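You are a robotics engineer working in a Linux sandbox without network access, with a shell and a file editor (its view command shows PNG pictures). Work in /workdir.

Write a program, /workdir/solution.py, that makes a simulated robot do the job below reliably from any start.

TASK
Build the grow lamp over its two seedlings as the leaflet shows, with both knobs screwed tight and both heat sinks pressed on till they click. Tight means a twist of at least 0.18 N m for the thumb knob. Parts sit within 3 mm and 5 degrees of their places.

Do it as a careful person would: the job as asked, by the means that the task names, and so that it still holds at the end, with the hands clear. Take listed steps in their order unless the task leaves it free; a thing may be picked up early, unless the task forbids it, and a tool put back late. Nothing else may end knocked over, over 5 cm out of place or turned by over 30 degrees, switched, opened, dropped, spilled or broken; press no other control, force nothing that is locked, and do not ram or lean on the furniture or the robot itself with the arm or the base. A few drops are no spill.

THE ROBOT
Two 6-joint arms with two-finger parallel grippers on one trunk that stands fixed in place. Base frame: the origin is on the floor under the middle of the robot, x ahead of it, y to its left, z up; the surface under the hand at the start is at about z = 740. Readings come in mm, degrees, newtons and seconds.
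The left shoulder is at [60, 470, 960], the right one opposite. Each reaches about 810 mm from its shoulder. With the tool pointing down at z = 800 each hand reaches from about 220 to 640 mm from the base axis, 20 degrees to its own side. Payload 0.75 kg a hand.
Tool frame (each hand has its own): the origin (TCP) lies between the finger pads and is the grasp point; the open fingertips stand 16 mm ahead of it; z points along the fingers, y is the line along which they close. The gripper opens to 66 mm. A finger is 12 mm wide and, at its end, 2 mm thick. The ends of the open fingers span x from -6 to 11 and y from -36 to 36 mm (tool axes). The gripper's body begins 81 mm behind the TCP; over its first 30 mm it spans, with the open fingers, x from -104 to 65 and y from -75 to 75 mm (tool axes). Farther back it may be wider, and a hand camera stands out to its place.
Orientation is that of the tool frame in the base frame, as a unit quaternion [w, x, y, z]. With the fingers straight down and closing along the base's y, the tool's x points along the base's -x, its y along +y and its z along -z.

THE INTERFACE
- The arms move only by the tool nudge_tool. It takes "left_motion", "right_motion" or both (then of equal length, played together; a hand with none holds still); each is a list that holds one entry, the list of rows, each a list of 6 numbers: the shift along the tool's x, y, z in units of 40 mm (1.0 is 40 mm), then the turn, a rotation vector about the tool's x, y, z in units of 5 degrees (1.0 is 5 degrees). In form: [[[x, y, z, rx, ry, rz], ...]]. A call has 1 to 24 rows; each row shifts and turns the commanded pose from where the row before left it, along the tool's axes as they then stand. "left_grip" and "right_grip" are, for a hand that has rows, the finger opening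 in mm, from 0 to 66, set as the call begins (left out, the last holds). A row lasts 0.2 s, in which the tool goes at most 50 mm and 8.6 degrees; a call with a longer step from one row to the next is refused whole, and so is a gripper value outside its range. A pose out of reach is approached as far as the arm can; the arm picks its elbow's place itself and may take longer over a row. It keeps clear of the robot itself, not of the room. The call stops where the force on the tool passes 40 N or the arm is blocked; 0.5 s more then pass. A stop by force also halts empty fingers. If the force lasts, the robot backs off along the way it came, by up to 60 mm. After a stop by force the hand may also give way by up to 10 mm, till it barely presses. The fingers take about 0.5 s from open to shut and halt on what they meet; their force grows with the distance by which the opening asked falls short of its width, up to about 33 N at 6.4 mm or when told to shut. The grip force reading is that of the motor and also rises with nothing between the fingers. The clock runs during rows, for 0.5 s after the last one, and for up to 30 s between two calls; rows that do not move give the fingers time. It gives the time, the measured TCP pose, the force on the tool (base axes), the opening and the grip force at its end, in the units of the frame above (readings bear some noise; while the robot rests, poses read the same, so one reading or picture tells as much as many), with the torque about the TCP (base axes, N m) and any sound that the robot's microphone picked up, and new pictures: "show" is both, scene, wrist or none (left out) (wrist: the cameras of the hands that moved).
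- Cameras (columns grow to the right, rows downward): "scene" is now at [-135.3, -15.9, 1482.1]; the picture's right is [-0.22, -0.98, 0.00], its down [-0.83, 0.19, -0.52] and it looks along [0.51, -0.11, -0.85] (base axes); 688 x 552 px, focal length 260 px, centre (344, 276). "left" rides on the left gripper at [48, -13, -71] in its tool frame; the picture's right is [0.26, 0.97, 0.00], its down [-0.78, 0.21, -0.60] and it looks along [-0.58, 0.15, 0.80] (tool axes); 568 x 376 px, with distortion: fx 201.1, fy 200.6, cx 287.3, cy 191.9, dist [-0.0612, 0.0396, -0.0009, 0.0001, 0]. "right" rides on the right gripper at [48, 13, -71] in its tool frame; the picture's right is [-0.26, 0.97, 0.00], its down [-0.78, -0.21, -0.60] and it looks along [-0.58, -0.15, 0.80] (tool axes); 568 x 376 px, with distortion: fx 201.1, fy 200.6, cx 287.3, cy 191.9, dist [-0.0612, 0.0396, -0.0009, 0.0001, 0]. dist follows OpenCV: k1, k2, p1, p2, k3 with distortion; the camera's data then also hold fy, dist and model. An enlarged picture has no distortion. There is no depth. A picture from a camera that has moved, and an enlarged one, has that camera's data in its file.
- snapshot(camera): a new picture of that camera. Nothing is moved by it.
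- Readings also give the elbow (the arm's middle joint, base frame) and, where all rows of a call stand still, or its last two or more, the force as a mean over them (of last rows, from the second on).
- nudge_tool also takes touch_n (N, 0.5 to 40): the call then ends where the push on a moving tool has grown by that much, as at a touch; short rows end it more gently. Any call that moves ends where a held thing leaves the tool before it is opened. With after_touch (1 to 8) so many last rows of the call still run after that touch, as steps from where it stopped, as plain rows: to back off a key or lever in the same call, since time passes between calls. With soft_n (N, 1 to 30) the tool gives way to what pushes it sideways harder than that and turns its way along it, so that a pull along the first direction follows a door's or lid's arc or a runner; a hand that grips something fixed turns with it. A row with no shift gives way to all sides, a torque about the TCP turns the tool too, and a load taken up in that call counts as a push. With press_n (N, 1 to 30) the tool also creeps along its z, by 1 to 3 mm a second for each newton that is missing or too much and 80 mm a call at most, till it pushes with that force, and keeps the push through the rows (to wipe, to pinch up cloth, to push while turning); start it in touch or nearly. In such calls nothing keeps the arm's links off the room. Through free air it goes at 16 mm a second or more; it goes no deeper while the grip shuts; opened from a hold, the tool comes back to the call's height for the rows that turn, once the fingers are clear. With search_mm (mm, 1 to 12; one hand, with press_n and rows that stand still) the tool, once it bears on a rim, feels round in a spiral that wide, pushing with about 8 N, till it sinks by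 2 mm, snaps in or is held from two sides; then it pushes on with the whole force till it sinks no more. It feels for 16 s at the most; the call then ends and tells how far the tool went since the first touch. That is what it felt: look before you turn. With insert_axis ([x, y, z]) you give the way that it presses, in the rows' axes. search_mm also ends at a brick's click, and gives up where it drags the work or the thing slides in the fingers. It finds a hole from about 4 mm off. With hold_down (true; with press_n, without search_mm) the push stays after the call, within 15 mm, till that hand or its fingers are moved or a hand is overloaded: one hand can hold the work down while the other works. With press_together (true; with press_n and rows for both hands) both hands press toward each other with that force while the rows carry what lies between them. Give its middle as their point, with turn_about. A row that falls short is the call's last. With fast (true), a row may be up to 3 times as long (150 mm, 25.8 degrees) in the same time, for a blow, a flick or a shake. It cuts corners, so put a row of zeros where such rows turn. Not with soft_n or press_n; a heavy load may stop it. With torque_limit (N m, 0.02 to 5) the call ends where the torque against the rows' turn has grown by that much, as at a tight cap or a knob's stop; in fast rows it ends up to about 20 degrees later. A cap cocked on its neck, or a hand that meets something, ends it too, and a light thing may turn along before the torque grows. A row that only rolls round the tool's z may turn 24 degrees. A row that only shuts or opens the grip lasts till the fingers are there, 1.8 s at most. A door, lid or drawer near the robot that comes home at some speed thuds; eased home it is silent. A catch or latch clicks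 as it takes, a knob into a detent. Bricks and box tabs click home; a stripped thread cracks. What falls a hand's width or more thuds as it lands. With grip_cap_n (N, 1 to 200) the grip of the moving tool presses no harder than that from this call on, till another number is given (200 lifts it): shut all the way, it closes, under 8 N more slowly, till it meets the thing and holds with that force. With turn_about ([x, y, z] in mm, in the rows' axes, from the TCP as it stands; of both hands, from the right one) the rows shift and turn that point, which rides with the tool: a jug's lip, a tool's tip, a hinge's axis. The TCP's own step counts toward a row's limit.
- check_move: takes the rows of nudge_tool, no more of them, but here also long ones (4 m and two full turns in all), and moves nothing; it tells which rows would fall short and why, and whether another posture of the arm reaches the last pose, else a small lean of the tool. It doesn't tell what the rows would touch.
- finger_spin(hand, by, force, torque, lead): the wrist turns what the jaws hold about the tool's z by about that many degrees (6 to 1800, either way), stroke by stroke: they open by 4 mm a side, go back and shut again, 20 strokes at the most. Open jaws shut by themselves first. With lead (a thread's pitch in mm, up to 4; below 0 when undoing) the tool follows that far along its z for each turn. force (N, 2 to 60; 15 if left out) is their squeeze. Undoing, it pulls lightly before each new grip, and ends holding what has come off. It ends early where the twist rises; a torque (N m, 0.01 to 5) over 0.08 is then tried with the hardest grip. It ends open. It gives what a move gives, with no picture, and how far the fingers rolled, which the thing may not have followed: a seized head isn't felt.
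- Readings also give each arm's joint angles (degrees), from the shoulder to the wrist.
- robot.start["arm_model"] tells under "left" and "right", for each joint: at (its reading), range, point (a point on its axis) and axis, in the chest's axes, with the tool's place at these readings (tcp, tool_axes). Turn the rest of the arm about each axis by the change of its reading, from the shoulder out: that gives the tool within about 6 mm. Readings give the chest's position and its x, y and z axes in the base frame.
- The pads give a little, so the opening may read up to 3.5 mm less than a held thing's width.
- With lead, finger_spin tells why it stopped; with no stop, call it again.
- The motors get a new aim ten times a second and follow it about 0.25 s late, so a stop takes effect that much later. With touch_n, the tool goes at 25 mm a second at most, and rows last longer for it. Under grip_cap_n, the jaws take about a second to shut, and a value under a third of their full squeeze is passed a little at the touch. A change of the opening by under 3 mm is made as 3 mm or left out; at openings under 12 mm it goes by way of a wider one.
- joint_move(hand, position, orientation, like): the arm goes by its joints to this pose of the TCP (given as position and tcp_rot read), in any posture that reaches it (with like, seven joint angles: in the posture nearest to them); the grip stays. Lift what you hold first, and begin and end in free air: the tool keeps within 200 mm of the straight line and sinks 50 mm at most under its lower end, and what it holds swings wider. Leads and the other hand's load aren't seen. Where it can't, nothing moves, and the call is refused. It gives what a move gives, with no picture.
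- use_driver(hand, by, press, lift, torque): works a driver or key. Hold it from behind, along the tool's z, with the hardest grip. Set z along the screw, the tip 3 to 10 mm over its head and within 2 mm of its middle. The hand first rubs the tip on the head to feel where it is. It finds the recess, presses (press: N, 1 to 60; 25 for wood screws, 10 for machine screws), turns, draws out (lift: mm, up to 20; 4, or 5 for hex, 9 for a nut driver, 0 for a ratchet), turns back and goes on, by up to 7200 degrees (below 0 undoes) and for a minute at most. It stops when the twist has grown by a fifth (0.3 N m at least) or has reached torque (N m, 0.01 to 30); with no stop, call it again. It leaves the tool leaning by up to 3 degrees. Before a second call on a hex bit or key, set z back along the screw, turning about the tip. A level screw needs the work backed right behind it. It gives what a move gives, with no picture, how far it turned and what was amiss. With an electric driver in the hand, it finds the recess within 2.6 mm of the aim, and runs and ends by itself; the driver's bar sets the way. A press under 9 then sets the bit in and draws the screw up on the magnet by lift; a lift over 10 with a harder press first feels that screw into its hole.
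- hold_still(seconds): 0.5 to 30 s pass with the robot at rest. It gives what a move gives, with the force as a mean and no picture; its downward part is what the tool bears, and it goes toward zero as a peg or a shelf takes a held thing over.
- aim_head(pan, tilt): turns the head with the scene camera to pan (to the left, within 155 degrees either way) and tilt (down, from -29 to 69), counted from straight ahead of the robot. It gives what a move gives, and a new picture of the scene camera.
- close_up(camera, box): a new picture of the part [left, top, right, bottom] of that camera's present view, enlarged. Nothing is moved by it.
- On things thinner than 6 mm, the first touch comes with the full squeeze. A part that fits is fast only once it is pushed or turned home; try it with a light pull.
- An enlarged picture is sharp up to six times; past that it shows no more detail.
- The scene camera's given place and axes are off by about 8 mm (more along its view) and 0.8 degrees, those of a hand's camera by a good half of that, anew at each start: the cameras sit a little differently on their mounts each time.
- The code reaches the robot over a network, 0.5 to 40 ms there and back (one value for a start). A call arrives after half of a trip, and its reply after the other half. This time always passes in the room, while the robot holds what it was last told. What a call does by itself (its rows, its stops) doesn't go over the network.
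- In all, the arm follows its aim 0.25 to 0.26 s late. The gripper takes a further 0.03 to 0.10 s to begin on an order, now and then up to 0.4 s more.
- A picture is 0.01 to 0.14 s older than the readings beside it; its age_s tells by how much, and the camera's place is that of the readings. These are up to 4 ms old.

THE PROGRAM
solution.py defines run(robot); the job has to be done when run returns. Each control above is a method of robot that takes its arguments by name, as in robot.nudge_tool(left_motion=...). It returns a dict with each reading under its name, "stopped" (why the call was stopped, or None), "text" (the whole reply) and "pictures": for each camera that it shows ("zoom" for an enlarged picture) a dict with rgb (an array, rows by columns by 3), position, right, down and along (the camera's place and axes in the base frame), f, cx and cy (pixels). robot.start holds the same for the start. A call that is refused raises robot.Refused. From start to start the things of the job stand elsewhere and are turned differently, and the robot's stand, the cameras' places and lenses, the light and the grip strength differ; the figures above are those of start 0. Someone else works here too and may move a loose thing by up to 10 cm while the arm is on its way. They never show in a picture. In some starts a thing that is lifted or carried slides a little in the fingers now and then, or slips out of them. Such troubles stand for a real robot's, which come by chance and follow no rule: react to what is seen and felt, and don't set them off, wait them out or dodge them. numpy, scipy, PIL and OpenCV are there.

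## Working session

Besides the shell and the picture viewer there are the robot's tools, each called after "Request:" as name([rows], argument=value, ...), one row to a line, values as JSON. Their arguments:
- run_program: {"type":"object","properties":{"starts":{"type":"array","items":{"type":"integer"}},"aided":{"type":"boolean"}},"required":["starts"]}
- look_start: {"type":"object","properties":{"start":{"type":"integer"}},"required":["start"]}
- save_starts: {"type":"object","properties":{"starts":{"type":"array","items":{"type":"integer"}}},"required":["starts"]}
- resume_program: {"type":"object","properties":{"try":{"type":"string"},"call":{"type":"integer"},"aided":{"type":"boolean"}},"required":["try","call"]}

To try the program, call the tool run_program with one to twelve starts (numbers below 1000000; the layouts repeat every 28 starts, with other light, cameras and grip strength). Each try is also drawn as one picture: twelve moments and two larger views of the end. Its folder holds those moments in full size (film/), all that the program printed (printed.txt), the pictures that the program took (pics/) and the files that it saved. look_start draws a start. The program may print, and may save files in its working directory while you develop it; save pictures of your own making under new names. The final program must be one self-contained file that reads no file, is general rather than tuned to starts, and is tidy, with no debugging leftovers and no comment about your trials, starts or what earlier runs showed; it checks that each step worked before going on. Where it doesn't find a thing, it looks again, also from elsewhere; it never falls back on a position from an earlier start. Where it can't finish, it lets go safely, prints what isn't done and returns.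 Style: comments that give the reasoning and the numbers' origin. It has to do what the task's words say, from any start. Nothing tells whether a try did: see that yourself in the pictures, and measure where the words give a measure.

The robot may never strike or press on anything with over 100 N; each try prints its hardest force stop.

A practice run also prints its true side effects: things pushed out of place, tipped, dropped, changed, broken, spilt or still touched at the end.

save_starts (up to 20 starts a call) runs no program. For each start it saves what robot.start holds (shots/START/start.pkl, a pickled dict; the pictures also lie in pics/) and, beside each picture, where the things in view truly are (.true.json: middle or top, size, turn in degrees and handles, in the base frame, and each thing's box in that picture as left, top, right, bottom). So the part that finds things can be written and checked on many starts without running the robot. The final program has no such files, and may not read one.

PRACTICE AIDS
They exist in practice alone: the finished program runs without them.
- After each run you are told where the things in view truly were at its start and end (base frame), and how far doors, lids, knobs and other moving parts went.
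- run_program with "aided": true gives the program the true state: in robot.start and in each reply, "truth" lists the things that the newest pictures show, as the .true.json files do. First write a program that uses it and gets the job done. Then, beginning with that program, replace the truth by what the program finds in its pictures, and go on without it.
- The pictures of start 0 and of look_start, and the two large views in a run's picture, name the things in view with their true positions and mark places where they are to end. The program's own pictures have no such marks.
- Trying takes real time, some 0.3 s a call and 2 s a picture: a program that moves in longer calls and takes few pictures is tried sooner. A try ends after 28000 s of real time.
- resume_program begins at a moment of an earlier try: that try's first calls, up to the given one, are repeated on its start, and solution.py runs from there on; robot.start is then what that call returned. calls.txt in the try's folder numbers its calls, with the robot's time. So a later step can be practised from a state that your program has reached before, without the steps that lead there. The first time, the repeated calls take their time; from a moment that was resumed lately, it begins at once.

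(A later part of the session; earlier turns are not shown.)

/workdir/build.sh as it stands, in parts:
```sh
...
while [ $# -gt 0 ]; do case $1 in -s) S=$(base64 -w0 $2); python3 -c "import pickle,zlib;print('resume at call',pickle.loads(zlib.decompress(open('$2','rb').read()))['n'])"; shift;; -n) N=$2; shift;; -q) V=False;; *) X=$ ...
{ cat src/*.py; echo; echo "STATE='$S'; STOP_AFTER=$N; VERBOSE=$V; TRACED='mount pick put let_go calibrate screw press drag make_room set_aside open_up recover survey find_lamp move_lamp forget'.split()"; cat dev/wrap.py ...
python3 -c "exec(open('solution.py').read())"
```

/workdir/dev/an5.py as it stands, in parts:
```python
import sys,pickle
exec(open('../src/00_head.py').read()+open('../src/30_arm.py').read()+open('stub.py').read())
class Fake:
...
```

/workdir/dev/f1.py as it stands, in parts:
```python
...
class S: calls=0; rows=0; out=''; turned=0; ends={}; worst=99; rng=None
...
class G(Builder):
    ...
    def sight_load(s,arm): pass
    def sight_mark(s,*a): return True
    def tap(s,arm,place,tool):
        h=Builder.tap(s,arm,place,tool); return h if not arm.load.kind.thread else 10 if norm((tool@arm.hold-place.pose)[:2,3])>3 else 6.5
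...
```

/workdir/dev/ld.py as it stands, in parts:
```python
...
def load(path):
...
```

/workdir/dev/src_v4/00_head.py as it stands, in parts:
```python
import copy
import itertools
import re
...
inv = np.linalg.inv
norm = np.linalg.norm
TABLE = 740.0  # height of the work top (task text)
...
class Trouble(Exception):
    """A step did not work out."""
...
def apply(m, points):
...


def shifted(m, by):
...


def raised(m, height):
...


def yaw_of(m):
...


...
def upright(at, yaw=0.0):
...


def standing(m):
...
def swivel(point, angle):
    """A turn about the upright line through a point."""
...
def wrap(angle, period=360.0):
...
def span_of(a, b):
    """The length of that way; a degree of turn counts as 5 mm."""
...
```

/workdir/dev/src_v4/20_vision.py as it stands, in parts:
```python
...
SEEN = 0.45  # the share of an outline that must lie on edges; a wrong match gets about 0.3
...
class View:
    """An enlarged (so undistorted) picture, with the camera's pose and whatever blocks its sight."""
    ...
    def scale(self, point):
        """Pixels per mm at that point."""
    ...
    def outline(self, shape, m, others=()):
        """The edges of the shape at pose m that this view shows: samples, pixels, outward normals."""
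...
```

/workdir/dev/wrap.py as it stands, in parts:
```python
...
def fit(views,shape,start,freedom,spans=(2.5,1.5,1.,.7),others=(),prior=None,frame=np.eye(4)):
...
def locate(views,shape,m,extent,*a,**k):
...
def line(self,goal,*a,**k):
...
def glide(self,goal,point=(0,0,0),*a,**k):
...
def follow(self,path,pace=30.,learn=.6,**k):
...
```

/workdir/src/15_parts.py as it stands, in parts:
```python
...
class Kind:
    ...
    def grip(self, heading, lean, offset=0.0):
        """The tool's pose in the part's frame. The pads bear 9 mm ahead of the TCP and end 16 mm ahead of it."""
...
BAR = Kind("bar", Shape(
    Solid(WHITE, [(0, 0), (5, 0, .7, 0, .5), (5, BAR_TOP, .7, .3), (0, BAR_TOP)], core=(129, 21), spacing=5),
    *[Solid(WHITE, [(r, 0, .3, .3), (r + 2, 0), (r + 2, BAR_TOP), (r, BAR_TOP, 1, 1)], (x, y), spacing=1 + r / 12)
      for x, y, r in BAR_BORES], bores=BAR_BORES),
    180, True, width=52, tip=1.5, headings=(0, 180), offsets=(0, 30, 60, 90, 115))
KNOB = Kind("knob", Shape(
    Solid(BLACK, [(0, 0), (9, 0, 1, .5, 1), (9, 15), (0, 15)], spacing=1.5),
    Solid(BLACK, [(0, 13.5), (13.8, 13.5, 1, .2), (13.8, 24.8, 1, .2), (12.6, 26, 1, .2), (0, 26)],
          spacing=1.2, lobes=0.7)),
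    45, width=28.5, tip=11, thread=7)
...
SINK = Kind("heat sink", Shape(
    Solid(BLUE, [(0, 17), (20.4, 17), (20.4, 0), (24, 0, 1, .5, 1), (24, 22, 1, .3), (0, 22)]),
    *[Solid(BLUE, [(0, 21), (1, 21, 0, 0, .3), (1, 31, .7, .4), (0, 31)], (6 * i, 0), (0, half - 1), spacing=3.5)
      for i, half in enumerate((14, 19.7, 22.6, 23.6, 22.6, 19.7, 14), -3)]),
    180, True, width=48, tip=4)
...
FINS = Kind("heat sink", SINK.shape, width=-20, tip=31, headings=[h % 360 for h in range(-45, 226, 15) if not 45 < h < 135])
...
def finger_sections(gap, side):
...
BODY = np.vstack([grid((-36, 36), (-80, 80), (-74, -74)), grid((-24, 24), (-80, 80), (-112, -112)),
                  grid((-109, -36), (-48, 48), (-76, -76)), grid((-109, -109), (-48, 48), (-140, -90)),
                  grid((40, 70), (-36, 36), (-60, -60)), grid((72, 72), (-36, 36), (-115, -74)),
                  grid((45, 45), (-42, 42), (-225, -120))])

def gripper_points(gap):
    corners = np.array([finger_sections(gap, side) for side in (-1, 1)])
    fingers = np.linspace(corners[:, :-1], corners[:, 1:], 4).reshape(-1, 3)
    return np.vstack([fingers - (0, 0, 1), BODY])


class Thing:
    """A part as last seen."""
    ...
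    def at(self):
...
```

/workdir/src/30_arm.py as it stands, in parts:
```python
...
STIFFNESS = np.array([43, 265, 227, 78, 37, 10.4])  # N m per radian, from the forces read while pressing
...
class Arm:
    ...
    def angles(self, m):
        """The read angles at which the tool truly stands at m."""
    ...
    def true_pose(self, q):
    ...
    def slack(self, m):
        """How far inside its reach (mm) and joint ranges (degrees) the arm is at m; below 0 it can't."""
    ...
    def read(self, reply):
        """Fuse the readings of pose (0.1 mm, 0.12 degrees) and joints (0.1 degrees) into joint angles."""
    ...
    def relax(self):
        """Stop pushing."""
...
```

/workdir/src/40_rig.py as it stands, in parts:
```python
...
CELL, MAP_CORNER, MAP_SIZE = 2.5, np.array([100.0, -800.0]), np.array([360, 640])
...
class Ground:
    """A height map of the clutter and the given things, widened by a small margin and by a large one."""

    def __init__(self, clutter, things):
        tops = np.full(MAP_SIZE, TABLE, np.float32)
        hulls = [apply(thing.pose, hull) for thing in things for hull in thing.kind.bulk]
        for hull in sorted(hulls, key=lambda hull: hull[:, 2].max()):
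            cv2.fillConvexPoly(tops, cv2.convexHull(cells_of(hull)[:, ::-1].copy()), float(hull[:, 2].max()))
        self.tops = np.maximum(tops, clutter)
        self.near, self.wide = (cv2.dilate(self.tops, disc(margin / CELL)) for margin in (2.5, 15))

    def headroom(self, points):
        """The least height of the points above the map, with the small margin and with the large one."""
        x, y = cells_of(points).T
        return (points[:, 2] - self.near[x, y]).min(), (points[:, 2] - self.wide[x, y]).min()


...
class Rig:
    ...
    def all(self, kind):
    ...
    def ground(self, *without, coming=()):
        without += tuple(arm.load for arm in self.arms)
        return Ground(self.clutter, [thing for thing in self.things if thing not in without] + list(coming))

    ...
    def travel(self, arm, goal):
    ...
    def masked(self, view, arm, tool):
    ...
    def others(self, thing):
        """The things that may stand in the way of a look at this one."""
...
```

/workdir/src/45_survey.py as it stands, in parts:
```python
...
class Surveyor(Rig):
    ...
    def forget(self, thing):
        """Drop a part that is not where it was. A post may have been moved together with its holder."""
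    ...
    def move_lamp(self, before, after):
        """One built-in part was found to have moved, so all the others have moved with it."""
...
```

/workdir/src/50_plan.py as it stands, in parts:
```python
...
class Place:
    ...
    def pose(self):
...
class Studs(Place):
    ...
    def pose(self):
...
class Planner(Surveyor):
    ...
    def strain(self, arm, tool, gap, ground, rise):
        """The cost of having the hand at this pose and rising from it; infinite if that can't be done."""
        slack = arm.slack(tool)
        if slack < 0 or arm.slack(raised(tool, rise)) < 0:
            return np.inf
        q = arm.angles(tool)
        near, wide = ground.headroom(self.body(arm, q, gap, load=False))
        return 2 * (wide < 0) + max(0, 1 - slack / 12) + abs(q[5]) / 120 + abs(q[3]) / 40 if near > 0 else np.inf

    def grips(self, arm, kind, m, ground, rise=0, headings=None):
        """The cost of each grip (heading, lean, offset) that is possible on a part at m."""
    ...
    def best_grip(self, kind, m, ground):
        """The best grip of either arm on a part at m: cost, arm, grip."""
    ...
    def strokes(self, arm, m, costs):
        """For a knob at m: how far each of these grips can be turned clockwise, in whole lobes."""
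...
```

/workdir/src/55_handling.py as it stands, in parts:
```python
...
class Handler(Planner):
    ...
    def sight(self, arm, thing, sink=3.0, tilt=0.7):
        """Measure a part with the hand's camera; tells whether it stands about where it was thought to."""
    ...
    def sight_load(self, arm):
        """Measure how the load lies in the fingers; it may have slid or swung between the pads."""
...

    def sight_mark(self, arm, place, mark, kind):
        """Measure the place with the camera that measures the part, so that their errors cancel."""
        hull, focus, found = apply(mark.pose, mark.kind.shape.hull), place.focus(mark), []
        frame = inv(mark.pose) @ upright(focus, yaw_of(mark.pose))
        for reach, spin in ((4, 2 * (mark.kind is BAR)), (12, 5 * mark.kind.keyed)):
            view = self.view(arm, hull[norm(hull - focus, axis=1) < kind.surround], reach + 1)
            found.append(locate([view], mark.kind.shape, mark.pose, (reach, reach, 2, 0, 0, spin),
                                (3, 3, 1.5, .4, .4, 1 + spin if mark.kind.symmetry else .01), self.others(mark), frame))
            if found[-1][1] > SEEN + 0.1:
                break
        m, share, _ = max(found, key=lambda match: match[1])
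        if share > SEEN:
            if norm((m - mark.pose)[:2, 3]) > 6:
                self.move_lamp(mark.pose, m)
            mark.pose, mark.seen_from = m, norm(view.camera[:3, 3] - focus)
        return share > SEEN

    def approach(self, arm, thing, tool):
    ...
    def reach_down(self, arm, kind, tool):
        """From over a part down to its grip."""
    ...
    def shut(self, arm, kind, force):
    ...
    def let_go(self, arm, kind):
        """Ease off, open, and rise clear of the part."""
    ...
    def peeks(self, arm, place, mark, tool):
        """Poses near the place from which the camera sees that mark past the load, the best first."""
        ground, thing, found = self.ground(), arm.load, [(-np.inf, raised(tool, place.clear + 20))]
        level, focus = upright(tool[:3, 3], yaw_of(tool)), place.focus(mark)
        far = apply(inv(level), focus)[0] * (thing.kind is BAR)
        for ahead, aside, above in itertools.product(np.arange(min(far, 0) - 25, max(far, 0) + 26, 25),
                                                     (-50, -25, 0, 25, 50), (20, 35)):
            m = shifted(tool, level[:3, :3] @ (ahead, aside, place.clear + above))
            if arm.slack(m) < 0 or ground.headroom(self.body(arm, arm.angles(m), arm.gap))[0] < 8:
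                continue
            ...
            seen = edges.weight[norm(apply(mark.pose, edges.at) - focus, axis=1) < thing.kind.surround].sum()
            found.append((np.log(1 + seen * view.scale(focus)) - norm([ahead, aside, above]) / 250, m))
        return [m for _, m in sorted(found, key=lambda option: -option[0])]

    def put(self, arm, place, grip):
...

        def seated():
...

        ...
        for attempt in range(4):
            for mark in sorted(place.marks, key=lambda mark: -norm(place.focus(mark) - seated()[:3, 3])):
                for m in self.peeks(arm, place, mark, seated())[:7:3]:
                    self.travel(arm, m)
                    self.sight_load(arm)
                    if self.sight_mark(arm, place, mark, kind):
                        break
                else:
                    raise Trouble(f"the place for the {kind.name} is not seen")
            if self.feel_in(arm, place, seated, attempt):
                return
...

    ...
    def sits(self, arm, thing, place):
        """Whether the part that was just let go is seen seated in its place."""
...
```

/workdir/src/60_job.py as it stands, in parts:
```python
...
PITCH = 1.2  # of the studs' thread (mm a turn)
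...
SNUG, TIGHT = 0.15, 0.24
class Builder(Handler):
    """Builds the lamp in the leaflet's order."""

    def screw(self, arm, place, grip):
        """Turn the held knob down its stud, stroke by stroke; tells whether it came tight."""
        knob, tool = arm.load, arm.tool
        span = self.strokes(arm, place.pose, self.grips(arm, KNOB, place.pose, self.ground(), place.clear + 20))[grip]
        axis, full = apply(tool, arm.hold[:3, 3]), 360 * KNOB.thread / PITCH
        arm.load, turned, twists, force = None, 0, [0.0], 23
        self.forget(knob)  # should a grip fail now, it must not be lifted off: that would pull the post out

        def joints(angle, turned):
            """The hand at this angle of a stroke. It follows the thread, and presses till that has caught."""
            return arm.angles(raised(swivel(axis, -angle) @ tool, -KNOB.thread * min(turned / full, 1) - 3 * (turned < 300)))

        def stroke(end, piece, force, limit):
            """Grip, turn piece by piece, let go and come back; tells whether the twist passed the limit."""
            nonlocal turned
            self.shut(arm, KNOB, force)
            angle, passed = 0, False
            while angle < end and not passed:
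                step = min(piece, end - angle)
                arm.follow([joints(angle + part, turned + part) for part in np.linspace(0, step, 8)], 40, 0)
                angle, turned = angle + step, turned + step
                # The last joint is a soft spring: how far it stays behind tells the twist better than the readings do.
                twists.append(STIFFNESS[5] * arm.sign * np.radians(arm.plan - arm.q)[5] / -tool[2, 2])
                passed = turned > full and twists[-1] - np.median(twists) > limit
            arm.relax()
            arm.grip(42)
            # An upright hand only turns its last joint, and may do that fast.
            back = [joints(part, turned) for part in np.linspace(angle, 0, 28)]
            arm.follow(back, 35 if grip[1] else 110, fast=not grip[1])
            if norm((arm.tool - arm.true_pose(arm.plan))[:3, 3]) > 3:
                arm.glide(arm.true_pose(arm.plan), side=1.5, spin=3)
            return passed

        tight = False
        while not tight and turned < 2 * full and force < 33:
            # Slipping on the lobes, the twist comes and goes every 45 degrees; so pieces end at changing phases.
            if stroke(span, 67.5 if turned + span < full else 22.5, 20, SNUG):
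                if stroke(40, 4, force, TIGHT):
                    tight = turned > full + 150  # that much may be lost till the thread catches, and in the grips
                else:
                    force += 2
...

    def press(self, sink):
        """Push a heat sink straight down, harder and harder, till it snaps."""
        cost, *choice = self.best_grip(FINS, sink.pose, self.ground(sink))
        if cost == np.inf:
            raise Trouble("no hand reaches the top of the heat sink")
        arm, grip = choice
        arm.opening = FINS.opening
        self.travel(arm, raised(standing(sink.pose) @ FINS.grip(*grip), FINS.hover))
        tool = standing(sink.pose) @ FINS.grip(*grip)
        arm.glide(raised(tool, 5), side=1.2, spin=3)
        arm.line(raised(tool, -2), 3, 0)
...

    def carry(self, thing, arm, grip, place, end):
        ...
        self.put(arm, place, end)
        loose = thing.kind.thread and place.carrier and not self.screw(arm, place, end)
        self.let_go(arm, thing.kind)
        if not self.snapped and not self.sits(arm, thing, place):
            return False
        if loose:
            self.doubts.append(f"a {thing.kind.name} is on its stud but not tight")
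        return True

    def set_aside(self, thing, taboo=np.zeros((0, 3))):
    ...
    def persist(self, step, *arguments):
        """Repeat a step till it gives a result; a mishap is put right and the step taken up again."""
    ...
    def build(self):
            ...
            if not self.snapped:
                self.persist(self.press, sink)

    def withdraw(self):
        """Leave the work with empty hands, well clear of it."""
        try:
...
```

```bash
cd /workdir && cat > dev/acc.py <<'E'
import re,sys,glob,numpy as np,collections
R=collections.defaultdict(list)
for f in sorted(sum([glob.glob('/workdir/runs/%s_start*/out.txt'%r) for r in sys.argv[1:]],[])):
    cur=None
    for l in open(f):
        p=re.match(r' *(\d+) +(\d+) +pick . ([a-z ]+)\[',l)
        if p: kind=p[3]
        m=re.match(r' *(\d+) +\d+ +put (.) place\[.*\] \((\d+),(\d+),(\d+)\)',l)
        if m: cur=dict(run=f.split('/')[3],n=m[1],arm=m[2],lean=int(m[4]),off=int(m[5]),taps=[]); R[kind].append(cur)
        elif ' put ' in l: cur=None
        t=re.match(r'.* tap .*-> (.*)',l)
        if t and cur: cur['taps'].append(float(t[1]))
for k,v in R.items():
    print(k,len(v),' '.join('%s:%d%s'%(d['lean'],len(d['taps']),'@%d'%d['off'] if d['off'] else '')+('(%s/%s)'%(d['run'].replace('start',''),d['n']) if len(d['taps'])>3 else '') for d in sorted(v,key=lambda d:d['lean'])))
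E
python3 dev/acc.py 024 027
```

```text
saucer 12 0:1 0:1 0:1 0:1 0:1 0:1 0:1 0:1 0:1 5:1 15:1 20:2
pot 24 0:1 0:1 0:1 0:1 0:1 0:2 0:1 0:1 0:1 0:1 0:1 5:1 5:1 5:1 10:1 10:1 10:1 15:1 25:1 30:1 30:1 35:1 40:1 40:1
post 22 0:5(024_0/127) 0:1 0:1 0:1 0:1 0:1 0:1 0:1 0:1 0:1 0:1 0:1 0:1 0:1 5:1 5:1 10:1 15:1 20:7(024_4/161) 30:2 30:1 30:1
bar 14 0:1@115 15:1@90 15:3@90 15:8@90(027_14/202) 15:1@60 25:2 25:4@90(024_8/220) 30:1 30:0@30 35:2@115 35:0 35:0 35:0 35:0
knob 21 0:7(024_0/274) 0:0 0:0 0:0 0:2 0:2 0:2 0:2 0:2 0:2 0:2 0:2 0:2 0:2 0:0 5:2 5:2 10:9(024_1/395) 30:2 35:14(027_14/460) 45:2
shade 14 0:1 0:1 10:2 15:1 20:2 20:1 25:1 30:1 35:1 35:1 35:1 40:1 40:1 40:1
light module 14 0:1 0:1 0:1 0:1 0:1 5:2 10:1 10:1 10:4(027_14/1043) 20:1 25:1 25:1 25:1 35:1
heat sink 14 0:1 0:1 0:1 0:1 10:1 10:1 15:1 20:1 20:1 25:1 30:1 30:1 30:1 40:1
```

```bash
cd /workdir && cp -r src dev/src_v5 && python3 - <<'E'
import re
def sub(f,a,b):
    s=open('src/'+f).read(); assert s.count(a)==1,(f,a,s.count(a)); open('src/'+f,'w').write(s.replace(a,b))
sub('00_head.py','import copy\n','')
sub('15_parts.py','''def gripper_points(gap):
    corners = np.array([finger_sections(gap, side) for side in (-1, 1)])
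    fingers = np.linspace(corners[:, :-1], corners[:, 1:], 4).reshape(-1, 3)
    return np.vstack([fingers - (0, 0, 1), BODY])''','''def gripper_points(gap):
    """The fingers' last 6 mm are left out: they go close to the table, whose height is known only that well."""
    corners = np.array([finger_sections(gap, side) for side in (-1, 1)])
    fingers = np.linspace(corners[:, :-1], corners[:, 1:], 4).reshape(-1, 3)
    return np.vstack([np.minimum(fingers, (np.inf, np.inf, 10)), BODY])''')
sub('40_rig.py','''    """A height map of the clutter and the given things, widened by a small margin and by a large one."""

    def __init__(self, clutter, things):
        tops = np.full(MAP_SIZE, TABLE, np.float32)''','''    """A height map of the clutter and the given things, widened by a small margin and by a large one.

    A plan for later keeps spare mm more of room and of reach, since all will be measured anew by then.
    """

    def __init__(self, clutter, things, spare=0.0):
        self.spare, tops = spare, np.full(MAP_SIZE, TABLE, np.float32)''')
sub('40_rig.py','for margin in (2.5, 15))','for margin in (2.5 + spare, 15))')
sub('40_rig.py','''        return Ground(self.clutter, [thing for thing in self.things if thing not in without] + list(coming))''','''        things = [thing for thing in self.things if thing not in without] + list(coming)
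        return Ground(self.clutter, things, 5 * bool(coming))''')
sub('50_plan.py','''        if slack < 0 or arm.slack(raised(tool, rise)) < 0:''','''        if min(slack, arm.slack(raised(tool, rise))) < ground.spare / 2:''')

sub('55_handling.py','''    def sight_mark(self, arm, place, mark, kind):
        """Measure the place with the camera that measures the part, so that their errors cancel."""''','''    def sight_mark(self, arm, place, mark, kind, earlier=()):
        """Measure the place with the camera that measures the part, so that their errors cancel.

        Earlier views from elsewhere are fitted along with this one. Gives the view if the mark was seen.
        """''')
sub('55_handling.py','''            found.append(locate([view], mark.kind.shape, mark.pose, (reach, reach, 2, 0, 0, spin),
                                (3, 3, 1.5, .4, .4, 1 + spin if mark.kind.symmetry else .01), self.others(mark), frame))
            if found[-1][1] > SEEN + 0.1:
                break
        m, share, _ = max(found, key=lambda match: match[1])
        if share > SEEN:
            if norm((m - mark.pose)[:2, 3]) > 6:
                self.move_lamp(mark.pose, m)
            mark.pose, mark.seen_from = m, norm(view.camera[:3, 3] - focus)
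        return share > SEEN
''','''            freedom = (3, 3, 1.5, .4, .4, 1 + spin if mark.kind.symmetry else .01)
            m, share, _ = locate([view], mark.kind.shape, mark.pose, (reach, reach, 2, 0, 0, spin), freedom,
                                 self.others(mark), frame)
            found.append((share, m, view))
            if share > SEEN + 0.1:
                break
        share, m, view = max(found, key=lambda match: match[0])
        if share < SEEN:
            return None
        if earlier:
            m = fit([view, *earlier], mark.kind.shape, m, freedom, others=self.others(mark), frame=frame)[0]
        if norm((m - mark.pose)[:2, 3]) > 6:
            self.move_lamp(mark.pose, m)
        mark.pose, mark.seen_from = m, norm(view.camera[:3, 3] - focus)
        return view
''')
sub('55_handling.py','''        """Poses near the place from which the camera sees that mark past the load, the best first."""
        ground, thing, found = self.ground(), arm.load, [(-np.inf, raised(tool, place.clear + 20))]
        level, focus = upright(tool[:3, 3], yaw_of(tool)), place.focus(mark)
        far = apply(inv(level), focus)[0] * (thing.kind is BAR)
        for ahead, aside, above in itertools.product(np.arange(min(far, 0) - 25, max(far, 0) + 26, 25),
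                                                     (-50, -25, 0, 25, 50), (20, 35)):
            m = shifted(tool, level[:3, :3] @ (ahead, aside, place.clear + above))
''','''        """Three unlike poses near the place from which the camera sees that mark past the load, the best first."""
        ground, thing, found = self.ground(), arm.load, [(-np.inf, raised(tool, place.clear + 20))]
        level, focus = upright(tool[:3, 3], yaw_of(tool)), place.focus(mark)
        # The bar hides its far stud till the hand goes towards that or swings the bar aside.
        far = apply(inv(level), focus)[0] * (thing.kind is BAR)
        for ahead, aside, above, swing in itertools.product(np.arange(min(far, 0) - 25, max(far, 0) + 26, 25),
                                                            (-50, -25, 0, 25, 50), (20, 35),
                                                            (0, -30, 30) if abs(far) > 70 else (0,)):
            m = shifted(swivel(tool[:3, 3], swing) @ tool, level[:3, :3] @ (ahead, aside, place.clear + above))
''')
sub('55_handling.py','''            found.append((np.log(1 + seen * view.scale(focus)) - norm([ahead, aside, above]) / 250, m))
        return [m for _, m in sorted(found, key=lambda option: -option[0])]
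''','''            found.append((np.log(1 + seen * view.scale(focus)) - norm([ahead, aside, above, 3 * swing]) / 250, m))
        chosen = []
        for _, m in sorted(found, key=lambda option: -option[0]):
            if all(span_of(m, other) > 45 for other in chosen):
                chosen.append(m)
        return chosen[:3]

    def sight_place(self, arm, place, tool, looks):
        """Measure the load, and each mark of its place from that many sides; the nearest mark comes last."""
        views = []
        for mark in sorted(place.marks, key=lambda mark: -norm(place.focus(mark) - tool[:3, 3])):
            views = []
            for m in self.peeks(arm, place, mark, tool):
                if len(views) < looks:
                    self.travel(arm, m)
                    self.sight_load(arm)
                    views += filter(None, [self.sight_mark(arm, place, mark, arm.load.kind, views)])
        if not views:
            raise Trouble(f"the place for the {arm.load.kind.name} is not seen")
''')
sub('55_handling.py','''            for mark in sorted(place.marks, key=lambda mark: -norm(place.focus(mark) - seated()[:3, 3])):
                for m in self.peeks(arm, place, mark, seated())[:7:3]:
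                    self.travel(arm, m)
                    self.sight_load(arm)
                    if self.sight_mark(arm, place, mark, kind):
                        break
                else:
                    raise Trouble(f"the place for the {kind.name} is not seen")
            if self.feel_in''','''            # One look leaves the distance in doubt, so there are two if it wasn't enough.
            self.sight_place(arm, place, seated(), 2 if attempt else 1)
            if self.feel_in''')

s=open('src/60_job.py').read()
a=s.index('    def screw('); b=s.index('    def press(')
s=s[:a]+'''    def screw(self, arm, place, grip):
        """Turn the held knob down its stud, stroke by stroke, and let it go; tells whether it is on the thread."""
        knob, tool, start = arm.load, arm.tool, arm.load.pose
        span = self.strokes(arm, place.pose, self.grips(arm, KNOB, place.pose, self.ground(), place.clear + 20))[grip]
        axis, full = start[:3, 3], 360 * KNOB.thread / PITCH
        arm.load, turned, twists = None, 0, [0.0]
        knob.fitted = True  # it must not be lifted again: that would pull the post out

        def joints(angle, turned):
            """The hand at this angle of a stroke. It follows the thread, and presses till that has caught."""
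            return arm.angles(raised(swivel(axis, -angle) @ tool, -KNOB.thread * min(turned / full, 1) - 3 * (turned < 300)))

        def stroke(end, piece, force, limit):
            """Grip, turn piece by piece, let go and come back; tells whether the twist passed the limit."""
            nonlocal turned
            self.shut(arm, KNOB, force)
            angle, passed = 0, False
            while angle < end and not passed:
                step = min(piece, end - angle)
                arm.follow([joints(angle + part, turned + part) for part in np.linspace(0, step, 8)], 40, 0)
                angle, turned = angle + step, turned + step
                # The last joint is a soft spring: how far it stays behind tells the twist better than the readings do.
                twists.append(STIFFNESS[5] * arm.sign * np.radians(arm.plan - arm.q)[5] / -tool[2, 2])
                passed = turned > full and twists[-1] - np.median(twists) > limit
            arm.relax()
            arm.grip(42)
            # An upright hand only turns its last joint, and may do that fast.
            back = [joints(part, turned) for part in np.linspace(angle, 0, 28)]
            arm.follow(back, 35 if grip[1] else 110, fast=not grip[1])
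            if norm((arm.tool - arm.true_pose(arm.plan))[:3, 3]) > 3:
                arm.glide(arm.true_pose(arm.plan), side=1.5, spin=3)
            return passed

        def tighten():
            force = 23
            while turned < 2 * full and force < 33:
                # Slipping on the lobes, the twist comes and goes every 45 degrees; so pieces end at changing phases.
                if stroke(span, 67.5 if turned + span < full else 22.5, 20, SNUG):
                    if not stroke(40, 4, force, TIGHT):
                        force += 2
                    elif turned > full + 150:  # that much may be lost till the thread catches, and in the grips
                        return True
            return False

        for tries_left in (2, 1, 0):
            try:
                tight, tries_left = tighten(), 0
            except Trouble as trouble:
                print("Mishap:", trouble)
                tight = False
            self.let_go(arm, KNOB)
            knob.pose = raised(upright(axis, yaw_of(start) - turned), -KNOB.thread * min(turned / full, 1))
            if tight:
                return True
            if not self.sight(arm, knob, sink=6, tilt=3):
                self.forget(knob)
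                raise Trouble("the knob has come off its stud")
            if not tries_left:
                break
            tool, axis = shifted(tool, (knob.at - axis) * (1, 1, 0)), np.append(knob.at[:2], axis[2])
            self.reach_down(arm, KNOB, arm.true_pose(joints(0, turned)))
        # A knob that has not sunk after all those turns has not caught the thread, and may be put on anew.
        knob.fitted = knob.at[2] < axis[2] - 2 and knob.at[2] > place.pose[2, 3] - 5
        self.doubts += ["a knob is on its stud but not tight"] * knob.fitted
        return knob.fitted

'''+s[b:]
open('src/60_job.py','w').write(s)
sub('60_job.py','''        loose = thing.kind.thread and place.carrier and not self.screw(arm, place, end)
        self.let_go(arm, thing.kind)
        if not self.snapped and not self.sits(arm, thing, place):
            return False
        if loose:
            self.doubts.append(f"a {thing.kind.name} is on its stud but not tight")
        return True
''','''        if thing.kind.thread and place.carrier:
            return self.screw(arm, place, end)
        self.let_go(arm, thing.kind)
        return self.snapped or self.sits(arm, thing, place)
''')
sub('60_job.py','''        knob.fitted = knob.at[2] < axis[2] - 2 and knob.at[2] > place.pose[2, 3] - 5
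''','''        knob.fitted = bool(knob.at[2] < axis[2] - 2)
''')
E
grep -h "truly, at the end" -r runs/024_start*/ 2>/dev/null | head -2 | cut -c1-200; ls runs/027_start14; for f in runs/024_start*/out.txt runs/027_start14/out.txt; do echo $f; grep -A1 -E "sits . heat sink|heard" $f | cut -c1-140 | grep -E "miss|heard"; done
```

```text
calls.txt
clutter.png
cp_0.bin
cp_1.bin
cp_10.bin
cp_11.bin
cp_12.bin
cp_13.bin
cp_14.bin
cp_2.bin
cp_3.bin
cp_4.bin
cp_5.bin
cp_6.bin
cp_7.bin
cp_8.bin
cp_9.bin
film
film.png
first.pkl
fits.pkl
log.pkl
out.txt
pics
printed.txt
solution.py
stock_1.pkl
stock_2.pkl
stock_3.pkl
stock_4.pkl
runs/024_start0/out.txt
 373   532     !! nudge_tool None ['heard: thud']
 399   558     !! hold_still None ['heard: thud']
runs/024_start1/out.txt
 747  1273     miss [-0.5 -1.1  0.5] tilt 0.3 yaw 0.4 true None
 752  1280   !! nudge_tool None ['heard: snap']
 778  1319     miss [-0.1 -0.3  0.3] tilt 0.4 yaw -0.1 true None
 783  1334   !! nudge_tool None ['heard: snap']
runs/024_start4/out.txt
 704  1229     miss [ 0.4 -0.7  0.7] tilt 0.4 yaw -0.4 true None
 709  1236   !! nudge_tool None ['heard: snap']
 738  1283     miss [ 0.5 -1.6  1.2] tilt 0.3 yaw -0.5 true None
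 745  1300   !! nudge_tool None ['heard: snap']
runs/024_start5/out.txt
 705  1241     miss [ 1.8 -1.   0.2] tilt 0.5 yaw -0.2 true None
 712  1249   !! nudge_tool None ['heard: snap']
 737  1287     miss [ 0.7 -0.5  1.2] tilt 0.4 yaw 1.5 true None
 742  1296   !! nudge_tool None ['heard: snap']
runs/024_start6/out.txt
 778  1393     miss [ 0.4 -1.1  0.4] tilt 0.6 yaw -0.1 true None
 782  1400   !! nudge_tool None ['heard: snap']
 809  1443     miss [ 1.  -0.7  1. ] tilt 0.4 yaw -1.7 true None
 817  1461   !! nudge_tool None ['heard: snap']
runs/024_start7/out.txt
 697  1217     miss [ 0.4 -0.4  0.3] tilt 0.4 yaw 0.1 true None
 705  1235   !! nudge_tool None ['heard: snap']
 732  1276     miss [ 0.9 -0.3  0.6] tilt 0.7 yaw 0.5 true None
 738  1284   !! nudge_tool None ['heard: snap']
runs/024_start8/out.txt
 684  1239     miss [-0.  -1.8  0.6] tilt 0.7 yaw -0.1 true None
 691  1249   !! nudge_tool None ['heard: snap']
 718  1291     miss [ 0.6 -0.1  0.5] tilt 0.5 yaw 0.1 true None
 726  1301   !! nudge_tool None ['heard: snap']
runs/024_start9/out.txt
runs/027_start14/out.txt
1099  1754     miss [0.3 0.3 0.3] tilt 0.2 yaw 0.6 true None
1123  1791     miss [-0.5 -1.   1.1] tilt 0.3 yaw 0.4 true None
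1130  1799   !! nudge_tool None ['heard: snap']
1155  1837     miss [ 0.5 -1.   1.5] tilt 0.1 yaw -2.0 true None
1164  1855   !! nudge_tool None ['heard: snap']
```

```bash
cd /workdir && python3 - <<'E'
def sub(f,a,b):
    s=open('src/'+f).read(); assert s.count(a)==1,(f,a,s.count(a)); open('src/'+f,'w').write(s.replace(a,b))
sub('60_job.py','''    def press(self, sink):
        """Push a heat sink straight down, harder and harder, till it snaps."""
        cost, *choice = self.best_grip(FINS, sink.pose, self.ground(sink))
        if cost == np.inf:
            raise Trouble("no hand reaches the top of the heat sink")
        arm, grip = choice
        arm.opening = FINS.opening
        self.travel(arm, raised(standing(sink.pose) @ FINS.grip(*grip), FINS.hover))
        tool = standing(sink.pose) @ FINS.grip(*grip)
        arm.glide''','''    def visit(self, sink, kind):
        """Bring the handier hand over a heat sink on the lamp and measure that; gives the arm and its grip's pose."""
        cost, *choice = self.best_grip(kind, sink.pose, self.ground(sink))
        if cost == np.inf:
            raise Trouble("no hand reaches the heat sink")
        arm, grip = choice
        arm.opening = kind.opening
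        self.travel(arm, raised(standing(sink.pose) @ kind.grip(*grip), kind.hover))
        if kind is SINK and not self.sight(arm, sink):
            raise Trouble("the heat sink is not seen on the lamp")
        return arm, standing(sink.pose) @ kind.grip(*grip)

    def straighten(self, sink, bar):
        """Check that the fins run across the bar, and turn the heat sink with its shade if they don't."""
        for tries_left in (2, 1, 0):
            arm, tool = self.visit(sink, SINK)
            self.sight(arm, bar)
            # Half of the 5 degrees that are allowed is left for the error of this measurement.
            if abs(wrap(yaw_of(bar.pose) - yaw_of(sink.pose), 180)) < 2.5:
                return True
            if tries_left:
                self.reach_down(arm, SINK, tool)
                self.shut(arm, SINK, 15)
                self.sight(arm, sink)
                arm.line(swivel(sink.at, wrap(yaw_of(bar.pose) - yaw_of(sink.pose), 180)) @ arm.true_pose(arm.plan), 5, 0)
                self.let_go(arm, SINK)
        self.doubts.append("a heat sink's fins may be askew")
        return True

    def press(self, sink):
        """Push a heat sink straight down, harder and harder, till it snaps."""
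        arm, tool = self.visit(sink, FINS)
        arm.glide''')
sub('60_job.py','''                self.persist(self.press, sink)
''','''                self.persist(self.press, sink)
        for sink in self.all(SINK):
            self.persist(self.straighten, sink, bar)
''')
s=open('dev/f1.py').read()
s=s.replace("    def sight_mark(s,*a): return True\n","""    def sight_mark(s,arm,place,mark,kind,earlier=()):
        view=s.masked(View(arm.lens,arm.tool@arm.mount),arm,arm.tool); focus=place.focus(mark)
        e=view.outline(mark.kind.shape,mark.pose,s.others(mark))[0]; w=e.weight[norm(apply(mark.pose,e.at)-focus,axis=1)<kind.surround].sum()
        if w<14: S.out+='(w%d)'%w
        return view if w>8 else None
""")
open('dev/f1.py','w').write(s)
E
sed -i "s/press drag make_room/press straighten drag make_room/" build.sh
cd dev && export OMP_NUM_THREADS=1 && (python3 f1.py 1 27 20 14 21 9 22 23 0 1 2 3 4 5 6 > /tmp/a.txt 2>&1 &  python3 f1.py 1 7 8 10 11 12 13 15 16 17 18 19 24 25 26 > /tmp/b.txt 2>&1; wait); cat /tmp/a.txt /tmp/b.txt
```

```text
27 sau:r20 sha:r0> drag:r130 pot:l0> pot:r10 pot:l30 kno:r0> pos:l15? pos:l20> pos:r5 pos:l35? pos:l35 bar:r35 kno:r10/189 kno:r0> kno:l25/285 sha:r15 sha:r35 mod:r20 mod:l35 sin:r20 press:r20 sin:r35 press:r35 | 885 calls 5417 rows 33s
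20 sau:l20 drag:l30 pot:l25 pos:l5? pos:l5> pot:l20 pos:r0 pos:l0 bar:l10@90 kno:r10/159 kno:r20> kno:l0/115 sha:r15 sha:r35 mod:r15 mod:l10 sin:r15 press:r20 sin:r35? sin:r35 press:l15 | 619 calls 4086 rows 22s
14 sau:l0 drag:l30 pot:l5 pot:l0 pos:l30? pos:l30 pos:l0 bar:l10@115 kno:r35/189 kno:r20> kno:l0/115 sha:r40 sha:r5> sha:l0 mod:l10 mod:l0 sin:l30 press:l15 sin:l30? sin:l25 press:l0 | 652 calls 4150 rows 21s
21 sau:r0 pot:l0 pot:l0> pot:r0 sin:r0? sin:r0> pos:l0> pos:r0 pos:l0 bar:l15@60? bar:r15@90 kno:r0/115 mod:r15? kno:r50> kno:l0/115 sha:r0 sha:r20 mod:r0 mod:r20 sin:r0 press:r0 sin:r25 press:l10 | 619 calls 4072 rows 35s
 9 sau:l0 pot:l5 pot:l0 mod:r0> pos:l30? pos:l30 pos:l0? pos:l0 bar:l25@60? bar:l15@90 kno:r30/189 kno:r0> kno:l0/115 sha:r35 sha:r30> sha:l0 mod:l15 mod:l35 sin:l20 press:l15 sin:r15> sin:l0 press:l0 | 686 calls 4367 rows 26s
22 sau:l0 drag:l70 pot:l0 pot:l0 mod:r0> pos:l25? pos:l25 pos:l0? pos:l0 bar:l5? bar:l10 kno:r15/189 kno:r5> kno:l0/115 sha:r25 sha:r25> sha:l0 mod:l5 mod:r0> mod:l0 sin:l10 press:l10 sin:l25? sin:l30 press:l0 | 697 calls 4419 rows 33s
23 sau:l0 drag:l50 pot:l10 pot:l0 kno:r0> pos:l35 pos:l0 bar:l25 kno:r0/115 kno:r0> kno:l0/115 sha:r15 sha:r35 mod:r15 mod:l0 sin:r15 press:r15 sin:r35 press:l0 | 585 calls 3825 rows 26s
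 0 sau:r0 pot:r10 pot:l10? pot:l10 pos:l0> pos:r0 pos:l20? pos:l20 bar:r10@90 kno:r0/115 kno:r0> kno:l0/115 sha:r0 sha:r20 mod:r0 mod:l15 sin:r0? sin:r0 press:r0 sin:r25? sin:r25 press:l15 | 583 calls 3835 rows 20s
 1 sau:l0 pot:l5 pot:l30 pos:l30 pos:l0 bar:l10@90 kno:r10/189 kno:r15? kno:r20> kno:l0/115 sha:r20 sha:r0> sha:l0 mod:l15 mod:l30 sin:l15 press:l15 sin:r0? sin:r0> sin:l0 press:l0 | 666 calls 4248 rows 24s
 2 sau:r0 pot:r15 pot:l0 sin:r0> pos:l0> pos:r0 pos:l5 bar:l25@90 kno:r0/115 kno:r0> kno:l0/115 sha:r0 sha:r20 mod:r0 mod:l5 sin:r0? sin:r0 press:r0 sin:l10 press:l10 | 596 calls 3917 rows 26s
 3 sau:l0 pot:l0 pot:l0 pos:l15 pos:l0 bar:l10 kno:r10/189 kno:r0? kno:r5> kno:l0/115 sha:l10 sha:r5> sha:l0 mod:l0 mod:l0 sin:r25 press:l5 sin:r10? sin:r10> sin:l0 press:l0 | 672 calls 4355 rows 26s
 4 sau:l0 pot:l10 pot:l0 pos:l15 pos:l0 bar:l10 kno:r20/189 kno:r25> kno:l0/115 sha:r30 sha:l35 mod:l5 mod:l30 sin:l5 press:l5 sin:r15> sin:l0 press:l0 | 651 calls 4150 rows 18s
 5 sau:r0 pot:r0? pot:r5 pot:l15 pos:l0? pos:l0> pos:r0 pos:l5 bar:r25 kno:r0/115 kno:r30/189 sha:r0 sha:r10? sha:r25 mod:r0 mod:l20 sin:r5? sin:r0 press:r0 sin:r10 press:r10 | 637 calls 4162 rows 27s
 6 sau:l0 pot:l0 pot:l0 mod:l5> pos:l15? pos:l15 pos:l5 bar:l15@115 kno:r15/189 kno:r30> kno:l0/115 sha:l0 sha:r5> sha:l0 mod:l0 mod:l30 sin:l15? sin:l25 press:l5 sin:l25? sin:r0> sin:l0 press:l0 | 689 calls 4350 rows 26s
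 7 sau:r0 pot:l20 pot:l0? pos:l5> pot:l0 pos:r0 pos:l15 bar:r20@90? bar:r20@115 kno:r0/115 kno:r0> kno:l0/115 sha:r0 sha:r20 mod:r0 mod:r20 sin:r0 press:r0 sin:r20 press:l10 | 581 calls 3851 rows 21s
 8 sau:l5 pot:l15 pot:l0 mod:r0> pos:l0> pos:r0 pos:l5 bar:r15@115 kno:r0/115 kno:r5> kno:l0/115 sha:r10 sha:r35 mod:r10 mod:l5 sin:r10? sin:r10 press:r10 sin:l25 press:l5 | 598 calls 3885 rows 28s
10 sau:r0 pot:l25 pot:l5 pos:l0? pos:l0> pos:r0 pos:l10 bar:r20@60 kno:r0/115 kno:r0> kno:l0/115 sha:r0 sha:r25 mod:r0 mod:l15 sin:r0 press:r0 sin:r25 press:l15 | 584 calls 3874 rows 26s
11 sau:r0 pot:l25 pot:l5 mod:l0> kno:l45> pos:l0> pos:r0 pos:l10? pos:l10 bar:l35@30 kno:r0/115 kno:l0/115 sha:r5 sha:r25 mod:r0 mod:l10 sin:r0? sin:r0 press:r5 sin:l20 press:l10 | 601 calls 3908 rows 31s
12 sau:l0 pot:l15 pot:l15 pos:l45 pos:l0 bar:l20@115 kno:r20/189 kno:r30> kno:l0/115 sha:r25 sha:r50 mod:l20 mod:r0> mod:l0 sin:r30 press:l25 sin:r0? sin:r0> sin:l5 press:l5 | 669 calls 4304 rows 20s
13 sau:r0 pot:l10 pot:r35 pos:l0> pos:r0 pos:l10? pos:l15 bar:r25@30 kno:r0/115 kno:r0> kno:l10/159 sha:r5 sha:r10? sha:r10 mod:r0 mod:r10 sin:r0 press:r0 sin:r10 press:r10 | 624 calls 4046 rows 25s
15 sau:l5 drag:r50 pot:l15 pot:l0 sin:r0> pos:l0> pos:r0 pos:l0 bar:r25@30? bar:r15@60 kno:r0/115 kno:r0> kno:l0/115 sha:r5 sha:r30 mod:r20 mod:l5 sin:r5 press:r10 sin:r30 press:l5 | 600 calls 3934 rows 30s
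16 sau:l0 pot:l5 pot:l0 sha:r0> sin:r5> pos:l30 pos:l15 bar:l5@60 kno:r0/115 kno:r10> kno:l0/115 sha:r15 sha:r40 mod:l15 mod:l25 sin:r15 press:r15 sin:r0? sin:r0> sin:l0 press:l0 | 613 calls 3875 rows 29s
17 sau:l0 pot:l15 pot:l10 pos:l0> pos:r0 pos:l20 bar:l10@115 kno:r0/115 kno:r0> kno:l0/115 sha:r10 sha:r35 mod:r10 mod:l0 sin:r15? sin:r15 press:r15 sin:r35? sin:r0> sin:l0 press:l5 | 598 calls 3917 rows 22s
18 sau:l5 pot:l15 pot:l0 pos:l0? pos:l0> pos:r0 pos:l5? pos:l0 bar:l30 kno:r0/115 kno:r0> kno:l0/115 sha:r10 sha:r30 mod:r10 mod:l5 sin:r10 press:r10 sin:r35 press:l5 | 578 calls 3768 rows 25s
19 sau:r0 pot:l25 pot:l5 mod:l0> pos:l20> pos:r0 pos:l35 bar:r35@30? bar:r10@90 kno:r0/115 kno:r0> kno:l0/115 sha:r0 sha:r20 mod:r0 mod:l10 sin:r5 press:r5 sin:r25? sin:r25 press:l10 | 598 calls 3903 rows 24s
24 sau:l0 pot:l0 pot:l0 mod:l0> pos:l10 pos:l0 bar:l10 kno:r20/159 kno:r25> kno:l0/115 sha:r25 sha:r5> sha:l0 mod:l0 mod:l35 sin:l5 press:l0 sin:r0? sin:r0> sin:l0 press:l0 | 657 calls 4190 rows 26s
25 sau:r0 pot:r10 pos:l0? pos:l0> pot:l30 mod:r0> kno:r0> pos:r0 pos:l25 bar:l30@115 kno:r0/115 kno:r10/189 sha:r0 sha:r0? sha:r15 mod:r0 mod:r0 sin:r0? sin:r0 press:r0 sin:r20? sin:r20 press:r0 | 668 calls 4228 rows 31s
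26 sau:l0 pot:l0 pot:l0 sha:r0> pos:l15 pos:l0 bar:l10@115? bar:l25 kno:r15/189 kno:r20> kno:l0/115 sha:l20 sha:l40 mod:l5 mod:r50 sin:l5 press:l5 sin:r0> sin:l0 press:l0 | 671 calls 4315 rows 25s
```

```bash
cd /workdir && cat > dev/x_askew.py <<'E'
# put the first heat sink on 7 degrees askew, to exercise straighten
_mount2=Builder.mount
def mount2(self,kind,place):
    if kind is SINK and not any(t.fitted for t in self.all(SINK)):
        place.guide=Thing(BAR,place.guide.pose@upright((0,0,0),7))
    return _mount2(self,kind,place)
Builder.mount=mount2
E
./build.sh dev/x_askew.py
```

```text
(no output)
```

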